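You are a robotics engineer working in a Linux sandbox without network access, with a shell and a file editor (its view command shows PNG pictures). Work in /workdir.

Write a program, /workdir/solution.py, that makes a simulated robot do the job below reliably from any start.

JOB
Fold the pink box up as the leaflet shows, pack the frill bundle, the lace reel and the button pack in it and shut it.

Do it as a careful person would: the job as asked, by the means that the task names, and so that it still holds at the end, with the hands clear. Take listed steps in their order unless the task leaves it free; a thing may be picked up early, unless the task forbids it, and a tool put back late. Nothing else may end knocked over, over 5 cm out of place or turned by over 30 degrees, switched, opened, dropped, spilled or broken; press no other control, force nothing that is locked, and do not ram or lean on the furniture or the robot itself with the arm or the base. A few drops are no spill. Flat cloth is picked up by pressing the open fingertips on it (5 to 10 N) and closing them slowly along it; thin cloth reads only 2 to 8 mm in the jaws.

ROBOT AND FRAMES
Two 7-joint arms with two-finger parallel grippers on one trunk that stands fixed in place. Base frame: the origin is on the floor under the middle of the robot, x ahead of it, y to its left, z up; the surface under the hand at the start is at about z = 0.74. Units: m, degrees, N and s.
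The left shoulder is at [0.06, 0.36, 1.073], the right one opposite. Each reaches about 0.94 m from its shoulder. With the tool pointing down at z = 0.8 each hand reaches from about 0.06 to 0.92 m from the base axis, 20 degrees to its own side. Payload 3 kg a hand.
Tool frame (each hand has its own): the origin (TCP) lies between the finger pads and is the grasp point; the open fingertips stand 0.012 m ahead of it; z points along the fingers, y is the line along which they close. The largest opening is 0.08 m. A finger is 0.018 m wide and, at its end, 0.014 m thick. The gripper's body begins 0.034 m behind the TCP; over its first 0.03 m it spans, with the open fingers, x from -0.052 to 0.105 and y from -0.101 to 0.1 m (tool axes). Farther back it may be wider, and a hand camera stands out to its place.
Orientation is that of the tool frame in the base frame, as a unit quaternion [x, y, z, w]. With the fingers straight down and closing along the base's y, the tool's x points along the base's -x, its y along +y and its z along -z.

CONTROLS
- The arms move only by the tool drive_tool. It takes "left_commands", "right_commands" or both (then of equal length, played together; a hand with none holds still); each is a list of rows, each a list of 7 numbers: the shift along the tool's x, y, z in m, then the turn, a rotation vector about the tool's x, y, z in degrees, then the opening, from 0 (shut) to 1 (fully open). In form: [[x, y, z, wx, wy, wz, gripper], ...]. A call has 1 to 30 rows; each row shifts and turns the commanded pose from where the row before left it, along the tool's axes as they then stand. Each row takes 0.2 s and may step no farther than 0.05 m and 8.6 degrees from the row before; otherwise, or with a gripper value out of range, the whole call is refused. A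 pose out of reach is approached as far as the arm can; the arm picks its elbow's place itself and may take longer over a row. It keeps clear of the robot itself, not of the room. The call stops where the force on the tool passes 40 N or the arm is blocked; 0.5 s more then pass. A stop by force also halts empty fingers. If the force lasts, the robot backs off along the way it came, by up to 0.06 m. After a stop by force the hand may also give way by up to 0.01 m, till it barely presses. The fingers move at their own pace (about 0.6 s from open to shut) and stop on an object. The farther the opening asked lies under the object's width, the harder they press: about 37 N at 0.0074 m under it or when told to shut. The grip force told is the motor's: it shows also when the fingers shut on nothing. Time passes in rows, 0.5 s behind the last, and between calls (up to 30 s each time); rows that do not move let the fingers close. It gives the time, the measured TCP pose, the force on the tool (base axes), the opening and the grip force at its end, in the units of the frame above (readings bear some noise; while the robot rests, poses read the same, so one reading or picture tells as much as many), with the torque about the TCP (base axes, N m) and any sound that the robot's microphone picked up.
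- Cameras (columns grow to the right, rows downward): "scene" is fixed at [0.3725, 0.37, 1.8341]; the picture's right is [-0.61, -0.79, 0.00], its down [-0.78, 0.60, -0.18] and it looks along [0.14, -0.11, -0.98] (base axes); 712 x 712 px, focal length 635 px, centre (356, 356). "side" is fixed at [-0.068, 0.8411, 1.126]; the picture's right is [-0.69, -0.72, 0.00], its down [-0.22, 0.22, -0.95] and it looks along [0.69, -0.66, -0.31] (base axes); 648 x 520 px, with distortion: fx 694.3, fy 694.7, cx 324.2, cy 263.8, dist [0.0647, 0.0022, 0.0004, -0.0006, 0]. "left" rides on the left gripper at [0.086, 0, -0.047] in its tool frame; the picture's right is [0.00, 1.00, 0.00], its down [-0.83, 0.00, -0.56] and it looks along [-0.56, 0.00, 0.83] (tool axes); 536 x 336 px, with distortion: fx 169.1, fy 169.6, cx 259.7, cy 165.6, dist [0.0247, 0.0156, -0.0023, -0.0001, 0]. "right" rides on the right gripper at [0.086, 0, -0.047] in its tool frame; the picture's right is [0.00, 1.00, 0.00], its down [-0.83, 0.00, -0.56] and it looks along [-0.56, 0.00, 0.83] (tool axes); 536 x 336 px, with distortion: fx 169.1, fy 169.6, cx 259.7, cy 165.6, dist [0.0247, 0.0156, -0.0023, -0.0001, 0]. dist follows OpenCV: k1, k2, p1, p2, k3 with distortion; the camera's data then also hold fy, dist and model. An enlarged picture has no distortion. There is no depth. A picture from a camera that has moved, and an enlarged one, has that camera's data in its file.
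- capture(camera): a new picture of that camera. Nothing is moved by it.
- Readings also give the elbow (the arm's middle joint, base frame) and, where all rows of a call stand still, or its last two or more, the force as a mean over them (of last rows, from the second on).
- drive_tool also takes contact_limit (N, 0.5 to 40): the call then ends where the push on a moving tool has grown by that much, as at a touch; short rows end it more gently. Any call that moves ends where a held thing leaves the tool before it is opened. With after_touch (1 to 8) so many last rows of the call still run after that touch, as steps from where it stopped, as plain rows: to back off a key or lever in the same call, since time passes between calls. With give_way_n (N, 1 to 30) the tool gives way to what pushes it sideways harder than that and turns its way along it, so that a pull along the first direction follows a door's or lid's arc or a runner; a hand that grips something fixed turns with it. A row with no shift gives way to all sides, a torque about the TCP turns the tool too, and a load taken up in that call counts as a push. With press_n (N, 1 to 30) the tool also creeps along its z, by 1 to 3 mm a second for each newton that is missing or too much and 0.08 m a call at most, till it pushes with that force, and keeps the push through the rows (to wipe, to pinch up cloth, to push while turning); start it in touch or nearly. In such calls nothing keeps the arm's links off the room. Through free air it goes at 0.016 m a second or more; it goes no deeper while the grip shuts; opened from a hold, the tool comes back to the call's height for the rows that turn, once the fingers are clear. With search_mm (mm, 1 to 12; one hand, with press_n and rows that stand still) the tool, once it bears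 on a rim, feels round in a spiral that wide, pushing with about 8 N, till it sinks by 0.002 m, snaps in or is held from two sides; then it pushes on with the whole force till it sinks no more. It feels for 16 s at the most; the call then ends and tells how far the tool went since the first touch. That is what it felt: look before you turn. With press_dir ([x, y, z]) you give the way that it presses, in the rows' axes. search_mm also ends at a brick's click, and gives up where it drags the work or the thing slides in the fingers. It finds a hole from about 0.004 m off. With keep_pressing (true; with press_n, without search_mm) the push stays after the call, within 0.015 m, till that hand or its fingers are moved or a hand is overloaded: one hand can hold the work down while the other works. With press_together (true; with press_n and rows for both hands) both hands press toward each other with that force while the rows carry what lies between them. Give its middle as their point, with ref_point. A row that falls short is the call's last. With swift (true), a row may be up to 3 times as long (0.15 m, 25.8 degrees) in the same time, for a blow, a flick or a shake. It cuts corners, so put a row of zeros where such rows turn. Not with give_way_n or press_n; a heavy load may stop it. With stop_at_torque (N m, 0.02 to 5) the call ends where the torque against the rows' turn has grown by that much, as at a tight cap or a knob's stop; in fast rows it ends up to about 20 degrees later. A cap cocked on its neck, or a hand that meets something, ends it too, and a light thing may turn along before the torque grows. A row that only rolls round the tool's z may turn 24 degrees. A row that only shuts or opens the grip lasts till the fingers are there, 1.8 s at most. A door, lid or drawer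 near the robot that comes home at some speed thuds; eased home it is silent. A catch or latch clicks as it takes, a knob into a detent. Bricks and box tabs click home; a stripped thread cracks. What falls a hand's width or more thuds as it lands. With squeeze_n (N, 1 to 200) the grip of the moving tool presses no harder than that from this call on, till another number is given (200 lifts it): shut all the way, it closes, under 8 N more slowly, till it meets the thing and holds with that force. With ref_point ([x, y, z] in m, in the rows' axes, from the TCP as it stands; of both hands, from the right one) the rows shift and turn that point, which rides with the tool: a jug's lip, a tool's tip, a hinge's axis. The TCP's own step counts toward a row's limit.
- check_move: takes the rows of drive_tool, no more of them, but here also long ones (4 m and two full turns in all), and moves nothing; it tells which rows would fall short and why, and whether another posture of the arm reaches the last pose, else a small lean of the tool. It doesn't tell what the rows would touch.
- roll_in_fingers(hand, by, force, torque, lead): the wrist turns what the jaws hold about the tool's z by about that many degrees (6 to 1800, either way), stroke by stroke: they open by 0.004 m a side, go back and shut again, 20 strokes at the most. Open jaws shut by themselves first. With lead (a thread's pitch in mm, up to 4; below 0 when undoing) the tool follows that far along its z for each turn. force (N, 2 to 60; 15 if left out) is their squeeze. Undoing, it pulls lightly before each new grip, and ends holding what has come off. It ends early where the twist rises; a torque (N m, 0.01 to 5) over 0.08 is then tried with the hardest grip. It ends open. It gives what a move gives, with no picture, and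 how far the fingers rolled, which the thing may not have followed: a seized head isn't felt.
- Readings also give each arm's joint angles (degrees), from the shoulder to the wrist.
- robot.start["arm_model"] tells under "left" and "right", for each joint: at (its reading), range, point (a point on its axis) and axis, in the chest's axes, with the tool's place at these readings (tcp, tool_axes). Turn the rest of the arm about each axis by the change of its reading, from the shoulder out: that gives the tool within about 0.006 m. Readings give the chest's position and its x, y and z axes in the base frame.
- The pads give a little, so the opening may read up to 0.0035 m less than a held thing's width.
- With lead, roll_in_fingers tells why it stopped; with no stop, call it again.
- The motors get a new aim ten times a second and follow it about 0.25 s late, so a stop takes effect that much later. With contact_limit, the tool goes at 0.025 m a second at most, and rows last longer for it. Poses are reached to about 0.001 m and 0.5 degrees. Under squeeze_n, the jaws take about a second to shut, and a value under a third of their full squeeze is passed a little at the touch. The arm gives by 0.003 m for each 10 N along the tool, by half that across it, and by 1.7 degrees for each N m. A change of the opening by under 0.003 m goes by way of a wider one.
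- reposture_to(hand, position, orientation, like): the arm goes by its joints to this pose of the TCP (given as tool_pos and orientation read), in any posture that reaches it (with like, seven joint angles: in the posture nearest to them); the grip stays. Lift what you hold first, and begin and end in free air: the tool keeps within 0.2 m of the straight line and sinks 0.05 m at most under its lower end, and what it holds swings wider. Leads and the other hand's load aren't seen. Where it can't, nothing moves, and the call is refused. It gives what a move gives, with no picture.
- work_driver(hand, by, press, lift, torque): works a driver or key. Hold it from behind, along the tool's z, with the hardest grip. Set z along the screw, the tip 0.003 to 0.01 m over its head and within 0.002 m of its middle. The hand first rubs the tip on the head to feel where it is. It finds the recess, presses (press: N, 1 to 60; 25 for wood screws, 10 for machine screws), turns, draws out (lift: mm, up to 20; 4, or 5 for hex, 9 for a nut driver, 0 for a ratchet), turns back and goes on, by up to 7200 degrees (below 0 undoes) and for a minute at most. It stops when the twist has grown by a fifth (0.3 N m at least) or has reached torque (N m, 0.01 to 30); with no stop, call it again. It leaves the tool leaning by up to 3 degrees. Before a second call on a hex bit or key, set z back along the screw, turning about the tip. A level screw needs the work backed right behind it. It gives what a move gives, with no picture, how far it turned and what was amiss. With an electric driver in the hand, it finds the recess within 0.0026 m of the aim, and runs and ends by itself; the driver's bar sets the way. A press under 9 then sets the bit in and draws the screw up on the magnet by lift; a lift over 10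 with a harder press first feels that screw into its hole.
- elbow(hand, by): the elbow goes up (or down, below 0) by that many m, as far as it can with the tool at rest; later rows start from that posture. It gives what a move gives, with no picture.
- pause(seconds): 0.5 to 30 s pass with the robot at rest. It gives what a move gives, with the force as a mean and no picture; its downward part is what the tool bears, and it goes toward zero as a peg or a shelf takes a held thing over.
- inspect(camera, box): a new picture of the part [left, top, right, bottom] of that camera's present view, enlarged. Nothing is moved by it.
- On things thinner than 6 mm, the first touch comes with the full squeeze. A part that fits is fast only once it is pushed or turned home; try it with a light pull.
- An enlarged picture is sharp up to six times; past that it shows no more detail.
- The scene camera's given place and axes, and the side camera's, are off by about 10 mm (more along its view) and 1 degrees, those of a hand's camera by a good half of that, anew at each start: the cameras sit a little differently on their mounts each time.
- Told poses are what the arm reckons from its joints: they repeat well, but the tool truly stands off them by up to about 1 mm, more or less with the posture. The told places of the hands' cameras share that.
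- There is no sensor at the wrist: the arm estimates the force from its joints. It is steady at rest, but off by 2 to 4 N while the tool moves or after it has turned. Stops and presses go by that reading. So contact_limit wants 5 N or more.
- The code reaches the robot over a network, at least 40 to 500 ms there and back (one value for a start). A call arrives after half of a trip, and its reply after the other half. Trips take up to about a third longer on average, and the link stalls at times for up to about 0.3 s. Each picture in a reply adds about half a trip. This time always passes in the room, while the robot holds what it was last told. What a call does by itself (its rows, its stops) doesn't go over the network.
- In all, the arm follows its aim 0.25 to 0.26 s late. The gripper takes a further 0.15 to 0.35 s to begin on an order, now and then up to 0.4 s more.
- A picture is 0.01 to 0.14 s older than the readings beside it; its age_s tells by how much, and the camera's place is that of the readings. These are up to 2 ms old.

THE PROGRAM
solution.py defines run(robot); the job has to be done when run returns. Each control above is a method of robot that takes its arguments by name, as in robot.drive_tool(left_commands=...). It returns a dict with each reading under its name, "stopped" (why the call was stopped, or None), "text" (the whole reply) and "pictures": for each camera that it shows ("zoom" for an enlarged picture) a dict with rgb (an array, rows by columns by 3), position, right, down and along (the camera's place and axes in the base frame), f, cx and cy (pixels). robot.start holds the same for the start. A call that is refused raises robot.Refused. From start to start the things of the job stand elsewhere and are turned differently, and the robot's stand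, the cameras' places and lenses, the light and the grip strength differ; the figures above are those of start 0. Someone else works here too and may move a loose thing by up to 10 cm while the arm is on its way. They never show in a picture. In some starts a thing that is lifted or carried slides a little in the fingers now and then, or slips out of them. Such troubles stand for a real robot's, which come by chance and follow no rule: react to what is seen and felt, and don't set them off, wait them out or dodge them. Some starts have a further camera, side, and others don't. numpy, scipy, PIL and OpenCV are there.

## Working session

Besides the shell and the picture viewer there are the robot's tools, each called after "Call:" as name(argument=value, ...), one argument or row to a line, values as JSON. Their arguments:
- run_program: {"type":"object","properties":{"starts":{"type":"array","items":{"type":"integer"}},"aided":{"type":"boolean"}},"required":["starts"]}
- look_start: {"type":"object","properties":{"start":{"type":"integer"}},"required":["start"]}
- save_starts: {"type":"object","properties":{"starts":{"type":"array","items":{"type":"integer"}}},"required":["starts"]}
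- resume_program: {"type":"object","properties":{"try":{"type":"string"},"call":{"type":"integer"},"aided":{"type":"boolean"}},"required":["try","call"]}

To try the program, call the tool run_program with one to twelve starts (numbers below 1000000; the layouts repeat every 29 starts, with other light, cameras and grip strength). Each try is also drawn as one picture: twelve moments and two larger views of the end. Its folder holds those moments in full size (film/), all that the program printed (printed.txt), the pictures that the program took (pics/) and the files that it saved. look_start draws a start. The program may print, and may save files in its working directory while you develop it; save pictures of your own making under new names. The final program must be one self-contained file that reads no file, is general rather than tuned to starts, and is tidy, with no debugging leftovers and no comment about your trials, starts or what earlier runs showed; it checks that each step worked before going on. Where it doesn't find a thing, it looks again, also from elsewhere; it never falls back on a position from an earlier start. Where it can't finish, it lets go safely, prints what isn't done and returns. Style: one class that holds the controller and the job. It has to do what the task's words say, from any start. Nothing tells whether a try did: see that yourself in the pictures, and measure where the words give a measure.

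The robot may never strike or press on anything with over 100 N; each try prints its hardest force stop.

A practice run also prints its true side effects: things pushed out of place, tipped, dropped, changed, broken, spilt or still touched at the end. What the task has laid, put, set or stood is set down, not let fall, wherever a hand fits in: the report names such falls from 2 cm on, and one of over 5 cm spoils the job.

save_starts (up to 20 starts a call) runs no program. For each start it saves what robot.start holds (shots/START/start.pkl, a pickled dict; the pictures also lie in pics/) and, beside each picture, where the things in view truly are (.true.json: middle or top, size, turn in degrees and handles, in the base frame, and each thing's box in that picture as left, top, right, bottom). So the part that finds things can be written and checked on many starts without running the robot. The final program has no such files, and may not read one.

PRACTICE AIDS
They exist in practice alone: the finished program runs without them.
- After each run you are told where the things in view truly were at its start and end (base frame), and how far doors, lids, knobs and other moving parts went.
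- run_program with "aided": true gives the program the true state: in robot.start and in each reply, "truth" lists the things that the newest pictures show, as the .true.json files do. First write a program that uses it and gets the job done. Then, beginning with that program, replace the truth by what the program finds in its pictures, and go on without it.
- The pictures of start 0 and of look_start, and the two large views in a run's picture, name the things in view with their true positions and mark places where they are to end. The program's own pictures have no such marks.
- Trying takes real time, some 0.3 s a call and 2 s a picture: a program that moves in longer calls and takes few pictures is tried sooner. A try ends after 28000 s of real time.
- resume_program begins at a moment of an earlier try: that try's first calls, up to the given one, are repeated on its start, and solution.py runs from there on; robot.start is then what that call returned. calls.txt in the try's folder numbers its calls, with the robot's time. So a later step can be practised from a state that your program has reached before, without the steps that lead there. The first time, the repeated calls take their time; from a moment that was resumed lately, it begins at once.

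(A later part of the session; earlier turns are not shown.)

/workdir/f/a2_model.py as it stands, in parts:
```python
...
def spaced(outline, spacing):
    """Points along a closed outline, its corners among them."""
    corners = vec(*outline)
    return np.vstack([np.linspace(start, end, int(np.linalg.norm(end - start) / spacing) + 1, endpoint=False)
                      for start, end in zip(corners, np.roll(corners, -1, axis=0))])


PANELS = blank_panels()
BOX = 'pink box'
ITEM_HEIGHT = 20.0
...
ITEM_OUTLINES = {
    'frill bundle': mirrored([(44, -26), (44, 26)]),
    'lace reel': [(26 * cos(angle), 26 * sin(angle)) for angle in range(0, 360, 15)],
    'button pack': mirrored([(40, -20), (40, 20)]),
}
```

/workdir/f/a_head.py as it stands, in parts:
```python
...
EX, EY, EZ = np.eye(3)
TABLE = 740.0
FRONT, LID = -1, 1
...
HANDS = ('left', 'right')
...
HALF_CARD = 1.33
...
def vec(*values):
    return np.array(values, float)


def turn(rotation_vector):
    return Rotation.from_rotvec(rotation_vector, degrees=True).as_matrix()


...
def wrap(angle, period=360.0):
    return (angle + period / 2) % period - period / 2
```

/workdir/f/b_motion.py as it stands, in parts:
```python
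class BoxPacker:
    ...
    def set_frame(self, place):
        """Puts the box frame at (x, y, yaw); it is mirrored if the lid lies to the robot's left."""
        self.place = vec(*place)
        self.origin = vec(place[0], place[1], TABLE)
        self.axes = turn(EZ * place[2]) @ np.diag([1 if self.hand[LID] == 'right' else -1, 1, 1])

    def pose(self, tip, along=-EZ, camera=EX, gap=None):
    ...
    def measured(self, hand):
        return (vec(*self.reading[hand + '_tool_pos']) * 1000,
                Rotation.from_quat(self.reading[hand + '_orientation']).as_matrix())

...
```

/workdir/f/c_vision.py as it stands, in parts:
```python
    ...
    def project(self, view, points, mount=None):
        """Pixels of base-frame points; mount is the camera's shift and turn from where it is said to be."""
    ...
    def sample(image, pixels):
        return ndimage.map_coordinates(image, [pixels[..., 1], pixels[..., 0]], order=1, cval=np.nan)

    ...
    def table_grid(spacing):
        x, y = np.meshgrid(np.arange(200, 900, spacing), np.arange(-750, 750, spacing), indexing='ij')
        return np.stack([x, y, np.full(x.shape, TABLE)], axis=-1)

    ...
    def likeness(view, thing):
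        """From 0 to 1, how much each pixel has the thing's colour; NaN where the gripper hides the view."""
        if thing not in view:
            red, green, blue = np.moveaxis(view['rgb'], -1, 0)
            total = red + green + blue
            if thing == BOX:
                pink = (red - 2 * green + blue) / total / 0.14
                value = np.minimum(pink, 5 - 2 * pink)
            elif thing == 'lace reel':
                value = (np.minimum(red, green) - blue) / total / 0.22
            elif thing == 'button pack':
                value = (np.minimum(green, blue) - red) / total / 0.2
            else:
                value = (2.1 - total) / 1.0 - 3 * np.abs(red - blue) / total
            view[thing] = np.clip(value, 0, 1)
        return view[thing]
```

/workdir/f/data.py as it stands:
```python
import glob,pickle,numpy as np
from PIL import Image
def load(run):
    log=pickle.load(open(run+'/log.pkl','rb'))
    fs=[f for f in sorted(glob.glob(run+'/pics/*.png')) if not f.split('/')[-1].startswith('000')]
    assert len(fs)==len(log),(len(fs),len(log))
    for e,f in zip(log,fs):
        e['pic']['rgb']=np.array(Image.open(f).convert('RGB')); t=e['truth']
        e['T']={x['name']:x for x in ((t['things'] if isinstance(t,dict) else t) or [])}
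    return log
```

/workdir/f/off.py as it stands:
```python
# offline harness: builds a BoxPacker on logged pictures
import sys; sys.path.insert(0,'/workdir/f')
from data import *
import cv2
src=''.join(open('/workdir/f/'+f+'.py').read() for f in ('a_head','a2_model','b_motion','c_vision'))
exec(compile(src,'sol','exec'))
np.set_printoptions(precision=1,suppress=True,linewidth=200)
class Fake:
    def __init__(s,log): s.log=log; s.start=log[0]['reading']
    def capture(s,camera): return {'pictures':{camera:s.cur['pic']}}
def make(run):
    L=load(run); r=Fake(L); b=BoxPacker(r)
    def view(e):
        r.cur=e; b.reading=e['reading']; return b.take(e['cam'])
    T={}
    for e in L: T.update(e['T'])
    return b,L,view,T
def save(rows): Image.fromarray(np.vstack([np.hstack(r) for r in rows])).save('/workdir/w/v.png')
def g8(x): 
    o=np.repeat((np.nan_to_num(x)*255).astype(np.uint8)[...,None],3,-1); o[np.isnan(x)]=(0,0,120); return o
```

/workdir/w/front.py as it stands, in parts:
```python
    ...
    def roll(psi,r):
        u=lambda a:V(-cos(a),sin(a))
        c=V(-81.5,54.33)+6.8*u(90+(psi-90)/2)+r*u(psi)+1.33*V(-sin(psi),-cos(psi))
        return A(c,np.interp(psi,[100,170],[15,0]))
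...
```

View /workdir/w/v.png

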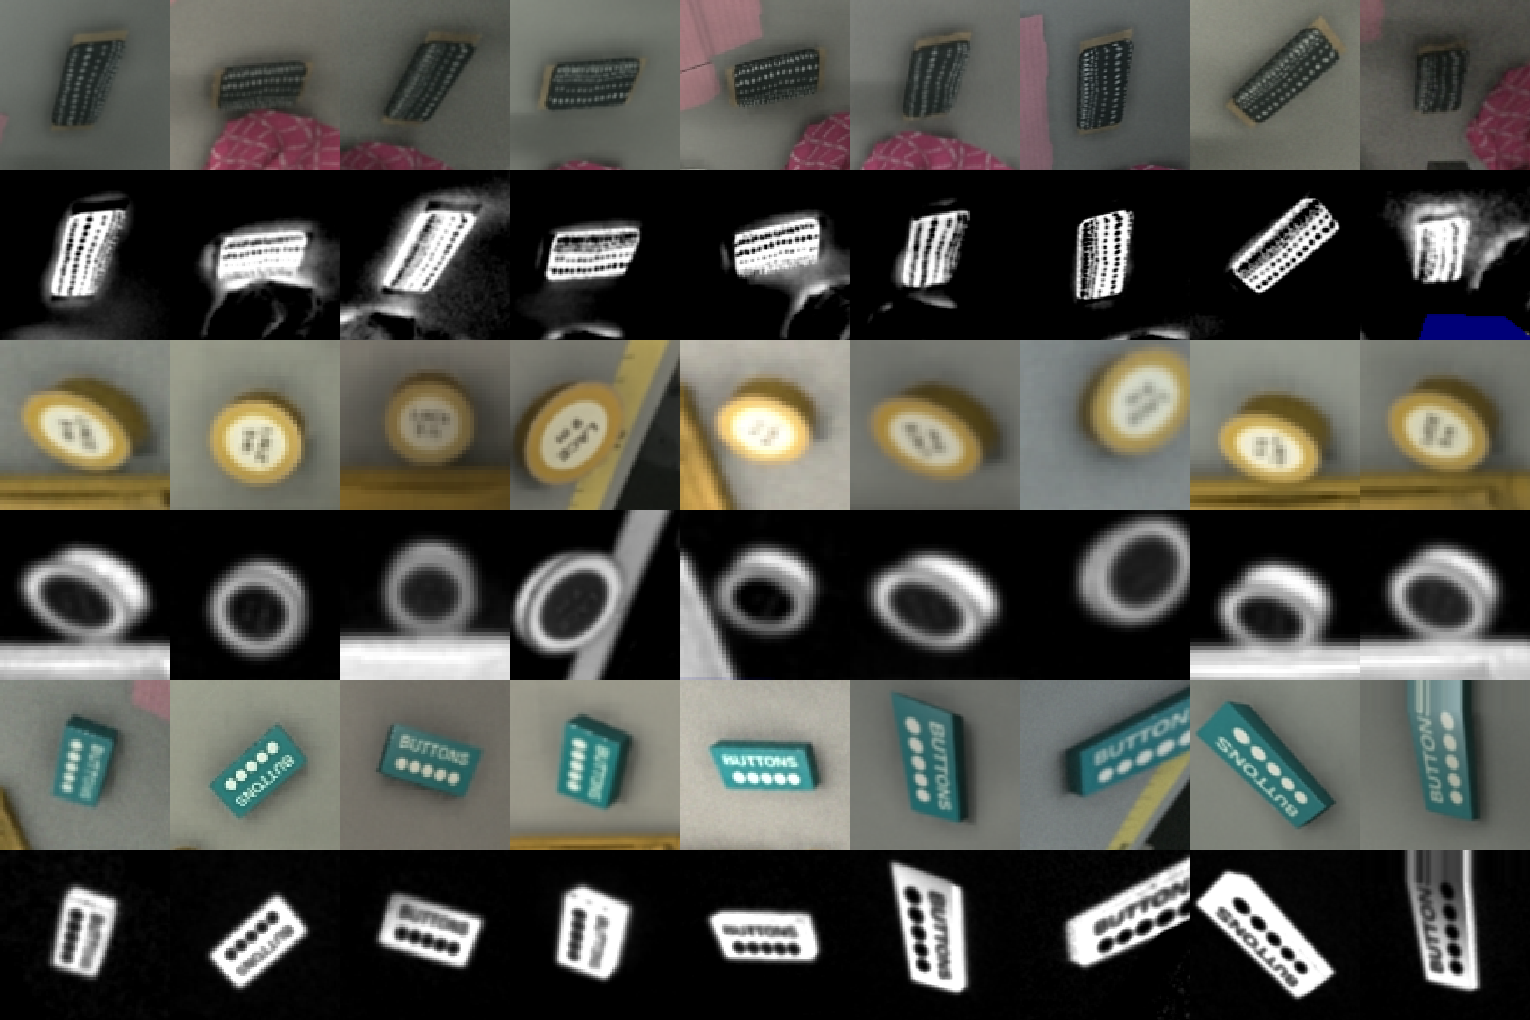

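```bash
cd /workdir && python3 - <<'E'
s=open('f/c_vision.py').read()
s=s.replace("""                value = (np.minimum(red, green) - blue) / total / 0.22""","""                value = (np.minimum(red, green) - blue) / total / 0.15 - 0.2""")
s=s.replace("""                value = (2.1 - total) / 1.0 - 3 * np.abs(red - blue) / total
""","""                undotted = ndimage.grey_opening(np.nan_to_num(total, nan=3), 5)
                around = ndimage.uniform_filter(ndimage.grey_closing(undotted, 61), 31)
                value = (0.68 - undotted / around) / 0.25 - 5 * np.maximum(red - blue, 0) / total
""")
s+='''
    # ---------------------------------------------------------------- finding things

    def frames(self, thing, state):
        """Axes and origin of each plate of a thing whose state is x, y, yaw and its creases' angles."""
        axes = turn(EZ * state[2]) @ self.handedness()
        if thing != BOX:
            return axes[None], vec(state[0], state[1], TABLE + ITEM_HEIGHT / 2)[None]
        placed = {'base': (axes, vec(state[0], state[1], TABLE + HALF_CARD))}
        for name, bend in zip(CREASES, turn(CREASE_AXES * state[3:, None])):
            parent, crease = PANELS[name][0], vec(*PANELS[name][1], 0)
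            axes, origin = placed[parent]
            placed[name] = axes @ bend, origin + axes @ (crease - bend @ crease)
        return tuple(np.array(part) for part in zip(*placed.values()))

    def rims(self, thing, state, view):
        """Points along the edges of the thing's coloured faces: in their plates' axes, and the plate of each."""
        if thing != BOX:
            loops = [np.insert(spaced(ITEM_OUTLINES[thing], 4), 2, face * ITEM_HEIGHT / 2, axis=1) for face in (-1, 1)]
            plates = [0, 0]
        else:
            axes, origins = self.frames(thing, state)
            facing = np.sign(np.sum((view['position'] - origins) * axes[:, :, 2], axis=1))
            loops = [np.insert(rim, 2, face * HALF_CARD, axis=1) for rim, face in zip(PANEL_RIMS, facing)]
            plates = range(len(loops))
        tangents = np.vstack([np.roll(loop, -1, axis=0) - loop for loop in loops])
        return np.vstack(loops) + tangents / 2, tangents, np.repeat(plates, [len(loop) for loop in loops])

    def placed(self, thing, state, points, plates):
        axes, origins = self.frames(thing, state)
        return np.einsum('nij,nj->ni', axes[plates], points) + origins[plates]

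    def silhouette(self, thing, state, view):
        """The thing's mask in a view, three times enlarged."""
        points, tangents, plates = self.rims(thing, state, view)
        pixels = self.project(view, self.placed(thing, state, points - tangents / 2, plates))
        mask = np.zeros(np.multiply(view['rgb'].shape[:2], 3), np.uint8)
        for plate in np.unique(plates):
            hull = cv2.convexHull(np.round((pixels[plates == plate] * 3 + 1) * 8).astype(np.int32))
            cv2.fillConvexPoly(mask, hull, 1, shift=3)
        return mask

    def contour(self, thing, state, view, reach):
        """Points of the thing's outline in a view, their outward normals, and where the picture has that edge."""
        points, tangents, plates = self.rims(thing, state, view)
        pixels = self.project(view, self.placed(thing, state, points, plates))
        ahead = self.project(view, self.placed(thing, state, points + tangents / 2, plates)) - pixels
        length = np.linalg.norm(ahead, axis=1)
        normals = ahead[:, ::-1] * (1, -1) / (length[:, None] + 1e-9)
        across = pixels[:, None] + normals[:, None] * vec(-2.5, -0.8, 0.8, 2.5)[:, None]
        covered = ndimage.map_coordinates(self.silhouette(thing, state, view), (across * 3 + 1).T[::-1], order=0, cval=1).T
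        outward = (covered == (1, 1, 0, 0)).all(axis=1) * 1 - (covered == (0, 0, 1, 1)).all(axis=1)
        normals *= outward[:, None]
        offsets = np.arange(-reach - 1.5, reach + 1.6, 0.5)
        profile = self.sample(self.likeness(view, thing), pixels[:, None] + normals[:, None] * offsets[:, None])
        keep = (outward != 0) & (length > 0.2) & np.isfinite(profile).all(axis=1)
        drop, offsets = (profile[keep, :-6] - profile[keep, 6:]), offsets[3:-3]
        best = np.argmax(drop * (1 - 0.4 * (offsets / reach) ** 2), axis=1)
        weight = np.maximum(drop - 0.6 * drop[np.arange(len(drop)), best, None], 0)
        weight *= np.abs(offsets - offsets[best, None]) < 2.1
        shift = np.where(drop[np.arange(len(drop)), best] > 0.3, weight @ offsets / (weight.sum(axis=1) + 1e-9), np.nan)
        return points[keep], plates[keep], normals[keep], pixels[keep] + normals[keep] * shift[:, None], shift

    def fit(self, thing, state, spread, views, cameras=(), reaches=(9, 6, 4, 3, 3)):
        """Fits a state, known to about spread, to the thing's outline; the named cameras' mounts are fitted too.

        Returns the state and the share of the outline that the pictures bear out.
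        """
        size = len(state)
        prior = np.concatenate([state, *(self.mounts[camera] for camera in cameras)])
        spread = np.concatenate([spread, *(MOUNT_SPREAD * (1 if camera in HANDS else 2) for camera in cameras)])
        values = prior.copy()

        def misfit(values, matches):
            mounts = dict(zip(cameras, values[size:].reshape(-1, 6)))
            axes, origins = self.frames(thing, values[:size])
            parts = []
            for view, (points, plates, normals, seen) in zip(views, matches):
                world = np.einsum('nij,nj->ni', axes[plates], points) + origins[plates]
                parts.append(np.sum((self.project(view, world, mounts.get(view['camera'])) - seen) * normals, axis=1))
            return np.concatenate(parts)

        for reach in reaches:
            contours = [self.contour(thing, values[:size], view, reach) for view in views]
            matches = [[part[np.isfinite(found[-1])] for part in found[:-1]] for found in contours]
            for _ in range(2):
                errors = misfit(values, matches)
                slopes = np.column_stack([misfit(values + step, matches) - errors for step in np.diag(spread / 100)]) * 100
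                weights = 1 / (1 + (errors / (reach / 3)) ** 2) ** 2 / (reach / 3) ** 2
                change = np.linalg.solve(slopes.T * weights @ slopes + np.eye(len(values)),
                                         (prior - values) / spread - slopes.T * weights @ errors)
                values = values + change * spread
            self.mounts.update(zip(cameras, values[size:].reshape(-1, 6)))
        shifts = np.concatenate([self.contour(thing, values[:size], view, 3)[-1] for view in views])
        return values[:size], np.sum(np.abs(shifts) < 1.3) / max(len(shifts), 30)

    def search(self, thing, state, views, spots, yaws):
        """The spot and yaw at which the thing's colour is on it and not around it, and how well (up to 1)."""
        home = np.concatenate([(0, 0, 0), state[3:]])
        if thing == BOX:
            points, _, plates = self.rims(thing, state, views[0])
            rim = self.placed(thing, home, points, plates)
            middles = np.array([rim[plates == plate].mean(axis=0) for plate in np.unique(plates)])
            inside = (rim + 0.3 * (middles[plates] - rim))[::12]
            hull = rim[cv2.convexHull(rim[:, :2].astype(np.float32), returnPoints=False)[:, 0]]
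            outside = np.insert(spaced(hull[:, :2] + 25 * np.sign(hull[:, :2]), 60), 2, TABLE, axis=1)
        else:
            rim = spaced(ITEM_OUTLINES[thing], 25)[::2 if thing == 'lace reel' else 1]
            inside = np.insert(rim * (1 - 8 / np.ptp(rim, axis=0)), 2, TABLE + ITEM_HEIGHT, axis=1)
            outside = np.insert(rim * (1 + 30 / np.ptp(rim, axis=0)), 2, TABLE + ITEM_HEIGHT / 2, axis=1)
            if thing == 'lace reel':
                outside = np.vstack([outside, inside[::2] * (0.5, 0.5, 1)])
        best = state, -np.inf
        for yaw in yaws:
            world = np.vstack([inside, outside]) @ turn(EZ * yaw).T + np.insert(spots, 2, 0, axis=1)[:, None]
            total, count = 0, 0.3
            for view in views:
                seen = self.sample(self.likeness(view, thing), self.project(view, world))
                on, around = seen[:, :len(inside)], seen[:, len(inside):]
                known = np.isfinite(on).mean(axis=1) * np.isfinite(around).mean(axis=1)
                means = [np.nansum(part, axis=1) / (np.isfinite(part).sum(axis=1) + 1e-6) for part in (on, around)]
                total, count = total + known * (means[0] - means[1]), count + known
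            scores = total / count
            if scores.max() > best[1]:
                best = np.concatenate([spots[scores.argmax()], [yaw], state[3:]]), scores.max()
        return best

    @staticmethod
    def spots_around(place, reach, spacing):
        offsets = np.arange(-reach, reach + 1, spacing)
        return np.stack(np.meshgrid(place[0] + offsets, place[1] + offsets), axis=-1).reshape(-1, 2)
'''
open('f/c_vision.py','w').write(s)
s=open('f/a2_model.py').read()
s=s.replace("BOX = 'pink box'","""PANEL_RIMS = [spaced(panel[3], 6) for panel in PANELS.values()]
CREASES = list(PANELS)[1:]
CREASE_AXES = np.cross([(*PANELS[name][2], 0) for name in CREASES], EZ)
MOUNT_SPREAD = vec(6, 6, 6, 0.6, 0.6, 0.6)
BOX = 'pink box'""")
open('f/a2_model.py','w').write(s)
s=open('f/b_motion.py').read()
s=s.replace("""        self.axes = turn(EZ * place[2]) @ np.diag([1 if self.hand[LID] == 'right' else -1, 1, 1])
""","""        self.axes = turn(EZ * place[2]) @ self.handedness()

    def handedness(self):
        return np.diag([1 if self.hand[LID] == 'right' else -1, 1, 1])
""")
open('f/b_motion.py','w').write(s)
E
cat >> f/off.py <<'E'
def truebox(T):
    b=T['pink box']; a=b['yaw']
    for m,n in (('pink box lid flap','pink box inner wall'),('pink box back wall','pink box front wall')):
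        if m in T and n in T and (abs(T[m]['now'])<1 and abs(T[n]['now'])<1 or 'back' in m):
            v=np.array(T[m]['pivot'])-T[n]['pivot']; a=np.degrees(np.arctan2(v[1],v[0]))-90; break
    return vec(b['centre'][0]*1000,b['centre'][1]*1000,a)
def err(s,t): return np.r_[s[:2]-t[:2],wrap(s[2]-t[2])]
def draw(b,thing,state,v,rgb,k=2):
    im=cv2.resize(rgb,None,fx=k,fy=k,interpolation=cv2.INTER_CUBIC)
    pts,pl,n,seen,sh=b.contour(thing,state,v,3); px=b.project(v,b.placed(thing,state,pts,pl))
    for p,s in zip(px,sh): cv2.circle(im,tuple(np.round((p+.5)*k-.5).astype(int)),1,(0,255,0) if abs(s)<1.3 else (255,255,0) if s==s else (255,0,0),-1)
    return im
E
cat > f/t1.py <<'E'
exec(open('/workdir/f/off.py').read())
import time
rows=[]
for run in sorted(glob.glob('runs/033*')):
    b,L,view,T=make(run); V=[view(e) for e in L]; t=truebox(T); t0=time.time()
    flat=np.zeros(3+len(CREASES))
    s,sc=b.search(BOX,flat,V[:3],b.table_grid(25)[6:-4,12:-12,:2].reshape(-1,2),range(0,360,12)); t1=time.time()
    e0=err(s,t)
    sp=np.r_[30,30,10,np.full(len(CREASES),0.01)]
    s,sc2=b.search(BOX,s,V[3:],b.spots_around(s,30,6),s[2]+np.arange(-9,10,3)); e1=err(s,t)
    s,q=b.fit(BOX,s,sp,V[3:]+V[1:3],HANDS,(12,9,6,4,3,3,3)); t2=time.time()
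    _,q2=b.fit(BOX,s,sp*0+0.01,V[:1],('scene',),(25,18,12,9,6,4,3,3))
    print(run[-7:],e0,round(sc,2),e1,round(sc2,2),err(s,t).round(2).tolist(),round(q,2),round(q2,2),'t %.1f %.1f'%(t1-t0,t2-t1),b.mounts['left'],b.mounts['right'],b.mounts['scene'])
    if len(rows)<2: rows.append([draw(b,BOX,s,V[i],L[i]['pic']['rgb']) for i in (3,6)])
save(rows)
E
python3 f/t1.py
```

```text
_start0 [11.  -5.   2.3] 0.74 [-1.   1.  -0.7] 0.77 [1.16, -0.14, -0.11] 0.93 0.82 t 0.7 0.5 [-1.   3.  -0.3  0.1 -0.  -0.1] [ 4.6  2.1 -0.3  0.  -0.4  0. ] [-6.9 -9.7  9.8 -0.7  0.8  0.7]
start15 [14.   5.   0.1] 0.76 [2.  5.  0.1] 0.81 [0.33, -1.13, -0.19] 0.96 0.97 t 0.7 0.4 [-7.9 -0.8  4.1 -0.1 -0.  -0.1] [-1.1 -4.8  2.2  0.3 -0.3  0. ] [14.  -3.6  5.3 -0.9 -0.3 -0.3]
start17 [  6.  -14.   -5.4] 0.73 [ 0.  -2.   0.6] 0.76 [-1.7, 0.86, 0.31] 0.97 1.0 t 0.7 0.5 [-6.7 -0.4 -9.1  0.  -0.1  0.5] [ 0.3  4.2 -0.8 -0.1 -0.1 -0.6] [ -2.2 -26.8   9.5  -0.8  -0.7  -0.2]
_start2 [ 2.  -1.  -1.4] 0.76 [ -4.  -13.   -1.4] 0.82 [-2.44, 0.02, 0.09] 0.98 1.0 t 0.7 0.4 [ 5.  -2.9  6.3 -0.1  0.7 -0.4] [10.   1.9 -8.8  0.2  0.1 -0. ] [  8.5 -19.2 -16.1  -0.8  -0.1   0.1]
start20 [-1.  -5.  -8.2] 0.75 [-1.   1.   0.8] 0.75 [-1.62, 1.26, -0.01] 0.92 1.0 t 0.7 0.5 [-6.  -3.3 10.4 -1.2 -0.1  0.1] [ 3.3 -0.2 -6.7 -0.3  0.   0.3] [-11.8 -16.1  10.6  -0.    0.8  -0.8]
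start25 [-11.   16.   -2.2] 0.74 [-5.   4.   0.8] 0.8 [-0.68, -0.92, -0.26] 0.98 0.99 t 0.6 0.4 [ 2.1  1.1  5.7 -0.4 -0.2  0.5] [-2.9 -0.9  5.3  0.2 -0.2  0.7] [-20.5  -0.9   0.5   0.6   1.    0.2]
start28 [14.  -2.   0.3] 0.76 [-4.  -2.   0.3] 0.8 [-2.44, -1.74, 0.3] 0.94 1.0 t 0.6 0.5 [-4.2 -2.9 -4.9  0.1  0.6 -0.2] [-7.2  5.6 15.4  0.2 -0.1  0.3] [  5.7 -20.1   6.8  -1.4  -0.7  -1. ]
_start6 [-8.  12.  -3.2] 0.76 [ 4.   6.  -0.2] 0.8 [0.39, -0.47, -0.1] 0.95 0.99 t 0.7 0.5 [-4.6  3.6  1.6 -0.2 -0.6  0.7] [ 1.  -5.8  1.2  0.1 -0.1  0.3] [24.2 -6.1  4.2 -0.3 -0.8  0.2]
_start8 [-6.   3.   2.3] 0.77 [-6.   3.  -0.7] 0.78 [-1.26, -0.73, -0.03] 0.93 0.99 t 0.7 0.5 [-0.4 -2.1 -0.1 -0.8  0.5  0.1] [-5.   1.   5.9  0.1  0.3 -0.1] [  9.7 -22.4  -5.7  -0.5  -0.2   0.2]
_start9 [ -90.  -106.   175.5] 0.78 [ -78.  -112.   175.5] 0.81 [-72.96, -114.22, 177.17] 0.31 0.26 t 0.6 0.4 [-1.3  2.1  6.6  0.   0.1  0.1] [ 1.8  6.2  0.1 -0.1  0.4 -0.2] [-8.9 -5.  -3.5  0.4  0.1 -1. ]
```

```bash
cd /workdir && cat > f/t2.py <<'E'
exec(open('/workdir/f/off.py').read())
import collections
acc=collections.defaultdict(list); rows=[]
for run in sorted(glob.glob('runs/033*')):
    b,L,view,T=make(run); V=[view(e) for e in L]; t=truebox(T)
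    s=np.r_[t,np.zeros(len(CREASES))]; sp=np.r_[30,30,10,np.full(len(CREASES),0.01)]
    o=[]
    for e,v in zip(L[1:],V[1:]):
        b.reading=e['reading']; p,R=b.measured(e['cam']); o.append(R.T@(v['position']-p)-(86,0,-47))
    s,q=b.fit(BOX,s,sp,V[3:]+V[1:3],HANDS,(12,9,6,4,3,3,3))
    per=[]
    for v in V[1:]:
        s1,_=b.fit(BOX,s,sp,[v],(),(3,3)); per.append(err(s1,s).round(1).tolist())
        pts,pl,n,seen,sh=b.contour(BOX,s,v,3)
    print(run[-7:],err(s,t).round(2).tolist(),'cam drift',np.abs(o).max(1).round(1).tolist(),per)
    for i,v in enumerate(V[3:]):
        pts,pl,n,seen,sh=b.contour(BOX,s,v,3)
        ok=np.abs(sh)<1.5
        w=b.placed(BOX,s,pts,pl); R=turn(EZ*s[2]); p0=b.project(v,w)
        J=np.stack([b.project(v,w+R[:,k])-p0 for k in (0,1)],-1); g=np.einsum('ni,nik->nk',n,J)
        for p,k,gg,x in zip(pts[ok],pl[ok],g[ok],sh[ok]):
            nn=gg/np.linalg.norm(gg); facing=(v['position']-(R@p+np.r_[s[:2],740]))[:2]@(R[:2,:2]@nn)>0
            acc[(list(PANELS)[k],tuple(np.round(nn).astype(int).tolist()),bool(facing))].append((x/np.linalg.norm(gg),x))
for k in sorted(acc,key=str):
    a=np.array(acc[k])
    if len(a)>40: print(k,len(a),'mm %.2f px %.2f sd %.2f'%(np.median(a[:,0]),np.median(a[:,1]),a[:,1].std()))
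E
python3 f/t2.py
```

```text
_start0 [1.16, -0.14, -0.11] cam drift [2.0, 0.3, 2.1, 0.6, 1.9, 0.8] [[-0.6, 0.4, -0.1], [-0.9, -3.9, 0.1], [0.8, 0.6, -0.1], [0.0, -0.3, 0.0], [-0.3, 0.7, -0.1], [-1.1, -0.5, 0.2]]
start15 [0.33, -1.13, -0.19] cam drift [1.9, 0.6, 1.9, 0.2, 1.8, 0.4] [[-0.3, 0.3, 0.1], [-0.2, -1.2, -0.1], [1.3, -1.7, 0.0], [0.2, -0.0, -0.0], [-0.2, 0.6, 0.0], [-0.3, -0.0, 0.1]]
start17 [-1.7, 0.86, 0.31] cam drift [1.5, 0.3, 2.2, 0.4, 2.3, 0.3] [[0.0, 1.5, -0.0], [-0.6, -1.3, -0.2], [0.1, 0.4, -0.1], [0.6, -0.1, -0.0], [-0.5, 0.4, -0.1], [-0.6, -0.6, 0.1]]
_start2 [-2.44, 0.02, 0.09] cam drift [1.5, 0.3, 1.8, 0.9, 1.8, 0.6] [[-0.6, 2.2, 0.2], [-1.2, -1.6, -0.3], [0.1, -0.1, 0.0], [0.3, 0.2, -0.1], [-0.1, -0.0, -0.1], [-0.0, -0.1, 0.0]]
start20 [-1.62, 1.26, -0.01] cam drift [1.4, 0.4, 1.5, 0.7, 1.8, 0.4] [[-0.1, 1.4, 0.0], [-1.3, -1.5, 0.2], [0.1, 0.3, -0.1], [0.4, -0.2, 0.1], [-1.0, 1.7, -0.1], [-0.7, -0.7, 0.2]]
start25 [-0.68, -0.9, -0.26] cam drift [1.9, 0.5, 1.9, 0.8, 1.8, 0.5] [[-2.0, 1.0, 0.3], [-0.5, -2.5, -0.2], [0.0, -0.6, 0.0], [0.0, 0.2, -0.0], [0.1, 0.1, 0.0], [-0.1, 0.1, 0.0]]
start28 [-2.44, -1.74, 0.3] cam drift [1.7, 0.6, 1.4, 0.8, 2.0, 0.8] [[-0.1, 0.5, -0.0], [-1.0, -1.0, -0.0], [0.2, -0.6, -0.0], [0.2, 0.5, -0.1], [-0.0, -0.0, -0.0], [-0.3, -0.1, 0.1]]
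_start6 [0.39, -0.47, -0.1] cam drift [2.2, 0.4, 1.3, 0.4, 1.1, 0.1] [[-1.1, 1.2, 0.2], [-0.7, -1.9, -0.2], [0.3, -0.2, 0.0], [0.1, 0.3, 0.0], [0.0, 0.2, -0.0], [-0.7, -0.0, 0.2]]
_start8 [-1.26, -0.74, -0.03] cam drift [1.7, 0.6, 1.2, 0.4, 1.1, 0.5] [[-0.1, 1.5, -0.0], [-0.3, -1.3, -0.1], [0.1, 0.0, -0.1], [0.2, 0.2, 0.0], [-1.0, 4.3, -0.1], [-0.3, -0.3, 0.1]]
_start9 [0.62, 2.29, 0.07] cam drift [2.4, 0.8, 2.1, 0.3, 1.8, 0.3] [[-0.9, 1.1, 0.1], [-1.5, -3.6, 0.1], [0.7, 0.4, -0.1], [-0.1, -0.1, 0.1], [-0.1, 0.4, -0.1], [-2.4, -2.8, 0.2]]
('back wall', (1, 0), False) 54 mm -0.47 px -0.45 sd 0.40
('flap', (-1, 0), False) 257 mm 0.69 px 0.32 sd 0.31
('flap', (0, 1), False) 636 mm -0.60 px -0.23 sd 0.30
('flap', (1, 0), False) 149 mm 0.35 px 0.17 sd 0.35
('flap', (1, 0), True) 64 mm 0.18 px 0.11 sd 0.25
('inner wall', (-1, 0), False) 310 mm 0.51 px 0.23 sd 0.31
('inner wall', (0, -1), False) 591 mm -0.35 px -0.12 sd 0.30
('inner wall', (1, 0), False) 189 mm 0.41 px 0.25 sd 0.29
('inner wall', (1, 0), True) 80 mm 0.16 px 0.10 sd 0.27
('lid', (-1, 0), False) 46 mm -0.21 px -0.13 sd 0.39
('wall top', (-1, 0), False) 57 mm -0.15 px -0.05 sd 0.30
(('ear', -1, -1), (-1, 0), False) 360 mm 0.42 px 0.18 sd 0.26
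(('ear', -1, -1), (0, -1), False) 140 mm -0.67 px -0.25 sd 0.25
(('ear', -1, -1), (0, -1), True) 84 mm -0.18 px -0.15 sd 0.29
(('ear', -1, 1), (-1, 0), False) 356 mm 0.58 px 0.23 sd 0.30
(('ear', -1, 1), (0, 1), False) 105 mm -0.40 px -0.17 sd 0.39
(('ear', -1, 1), (0, 1), True) 112 mm 1.12 px 0.49 sd 0.41
(('ear', 1, -1), (0, -1), False) 105 mm -0.88 px -0.30 sd 0.42
(('ear', 1, -1), (0, -1), True) 81 mm -0.07 px -0.07 sd 0.49
(('ear', 1, -1), (1, 0), False) 194 mm 0.25 px 0.16 sd 0.32
(('ear', 1, -1), (1, 0), True) 52 mm -0.02 px -0.01 sd 0.26
(('ear', 1, 1), (-1, 0), True) 63 mm -0.28 px -0.28 sd 0.30
(('ear', 1, 1), (0, 1), False) 123 mm -0.86 px -0.35 sd 0.50
(('ear', 1, 1), (0, 1), True) 118 mm 1.46 px 0.83 sd 0.50
(('ear', 1, 1), (1, 0), False) 272 mm 0.35 px 0.26 sd 0.40
(('ear', 1, 1), (1, 0), True) 106 mm 0.30 px 0.25 sd 0.32
(('side', -1), (-1, 0), False) 847 mm 0.30 px 0.11 sd 0.25
(('side', 1), (1, 0), False) 549 mm 0.24 px 0.12 sd 0.34
(('side', 1), (1, 0), True) 125 mm -0.21 px -0.15 sd 0.33
(('wing', -1), (-1, -1), False) 195 mm 0.45 px 0.21 sd 0.50
(('wing', -1), (-1, -1), True) 71 mm 0.84 px 0.38 sd 0.34
(('wing', -1), (-1, 0), False) 523 mm 0.51 px 0.23 sd 0.28
(('wing', -1), (0, 1), False) 223 mm -0.14 px -0.06 sd 0.22
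(('wing', 1), (0, 1), False) 128 mm -0.49 px -0.21 sd 0.41
(('wing', 1), (0, 1), True) 64 mm 0.35 px 0.30 sd 0.40
(('wing', 1), (1, -1), False) 157 mm 0.10 px 0.06 sd 0.47
(('wing', 1), (1, -1), True) 115 mm 1.32 px 0.67 sd 0.43
(('wing', 1), (1, 0), False) 334 mm 0.31 px 0.18 sd 0.34
(('wing', 1), (1, 0), True) 136 mm 0.02 px 0.02 sd 0.45
```

```bash
cd /workdir && python3 - <<'E'
s=open('f/c_vision.py').read()
s=s.replace("""            loops = [np.insert(rim, 2, face * HALF_CARD, axis=1) for rim, face in zip(PANEL_RIMS, facing)]
            plates = range(len(loops))
""","""            loops = [np.insert(rim, 2, face * depth, axis=1)
                     for rim, face in zip(PANEL_RIMS, facing) for depth in (0, HALF_CARD)]
            plates = np.arange(len(loops)) // 2
""").replace("[::12]","[::23]")
open('f/c_vision.py','w').write(s)
E
cat > f/t3.py <<'E'
exec(open('/workdir/f/off.py').read())
from scipy.optimize import least_squares
D=[]
for run in sorted(glob.glob('runs/033*')):
    b,L,view,T=make(run); V=[view(e) for e in L]; t=truebox(T)
    s=np.r_[t,np.zeros(len(CREASES))]; sp=np.r_[30,30,10,np.full(len(CREASES),0.01)]
    o=[]
    for e,v in zip(L[1:],V[1:]):
        b.reading=e['reading']; p,R=b.measured(e['cam']); o.append((R.T@(v['position']-p)-(86,0,-47)).round(1).tolist())
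    if len(D)<3: print(o,[e['pic'].get('age_s') for e in L])
    s,q=b.fit(BOX,s,sp,V[3:]+V[1:3],HANDS,(12,9,6,4,3,3,3))
    M=[]
    for v in V[1:]:
        c=b.contour(BOX,s,v,3); ok=np.abs(c[-1])<1.5; M.append([x[ok][::2] for x in c[:-1]])
    D.append((b,V[1:],s,t,M)); print(err(s,t).round(2).tolist(),round(q,2))
def res(g,fix):
    out=[];E=[]
    for b,V,s,t,M in D:
        def f(p):
            st=np.r_[s[:3]+p[:3],s[3:]]; r=[]
            for v,(pts,pl,n,seen) in zip(V,M):
                q=pts*(1+g[0]/150,1+g[1]/263,1)+(0,g[2],g[3]); m=p[3:9] if v['camera']=='left' else p[9:15]
                v=dict(v,centre=v['centre']+g[5:7],focal=v['focal']*(1+g[7:9]/100))
                r.append(((b.project(v,b.placed(BOX,st,q,pl),m)-seen)*n).sum(1)+g[4])
            return np.concatenate(r+[p[3:]/np.tile(MOUNT_SPREAD,2)*.5,err(st,t)*fix*(1,1,3)])
        p=np.r_[0,0,0,b.mounts['left'],b.mounts['right']]
        for _ in range(2):
            r=f(p); J=np.column_stack([(f(p+d)-r)/1e-3 for d in np.eye(15)*1e-3]); p=p-np.linalg.lstsq(J,r,rcond=None)[0]
        out.append(f(p)); E.append(err(s[:3]+p[:3],t))
    return np.concatenate(out),np.array(E)
for free in ([0,1,2,4],[0,1,2,3,4],[0,1,2,4,5,6,7,8]):
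    g=np.zeros(9); r,E=res(g,1.); J=np.column_stack([(res(g+np.eye(9)[k]*.1,1.)[0]-r)/.1 for k in free]); g[free]=-np.linalg.lstsq(J,r,rcond=None)[0]
    r2,E=res(g,0); print(g.round(2).tolist(),r.std(),r2.std(),E.mean(0).round(2).tolist(),E.std(0).round(2).tolist())
E
python3 f/t3.py
```

```text
[[-2.0, 1.0, -0.4], [-0.3, -0.1, -0.3], [-2.1, 0.3, 0.2], [-0.5, -0.3, -0.6], [0.7, 1.9, 0.2], [-0.1, -0.3, -0.8]] [0.046, 0.052, 0.021, 0.041, 0.024, 0.053, 0.036]
[1.17, -0.16, -0.13] 0.95
[[-1.9, -1.7, 0.1], [-0.1, -0.1, -0.6], [-1.9, -1.1, 0.1], [-0.0, 0.0, -0.2], [-1.8, 1.8, 0.4], [0.4, 0.2, -0.3]] [0.048, 0.042, 0.038, 0.026, 0.045, 0.042, 0.038]
[0.43, -1.2, -0.27] 0.96
[[1.5, -0.1, 0.8], [-0.2, -0.2, -0.3], [2.2, 0.6, 0.5], [-0.4, -0.3, -0.3], [0.2, -2.3, 1.3], [-0.3, 0.2, -0.3]] [0.099, 0.032, 0.037, 0.02, 0.025, 0.035, 0.05]
[-1.68, 0.84, 0.32] 0.98
[-2.44, -0.01, 0.09] 0.98
[-1.62, 1.03, -0.01] 0.94
[-0.62, -0.99, -0.29] 0.99
[-2.44, -1.73, 0.31] 0.95
[0.4, -0.51, -0.09] 0.95
[-1.17, -0.8, -0.05] 0.93
[0.49, 1.8, 0.17] 0.83
[1.28, 0.71, -0.57, 0.0, 0.15, 0.0, 0.0, 0.0, 0.0] 0.457340906635732 0.360319310219551 [0.01, -0.47, -0.02] [1.13, 0.96, 0.18]
[1.3, 0.72, -0.57, 0.33, 0.14, 0.0, 0.0, 0.0, 0.0] 0.457340906635732 0.3602141215994034 [0.0, -0.47, -0.03] [1.13, 0.96, 0.18]
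[1.21, 0.68, -0.56, 0.0, 0.15, 0.05, -0.27, -0.12, 0.1] 0.457340906635732 0.35881841010031096 [0.06, -0.48, -0.03] [1.13, 0.96, 0.17]
```

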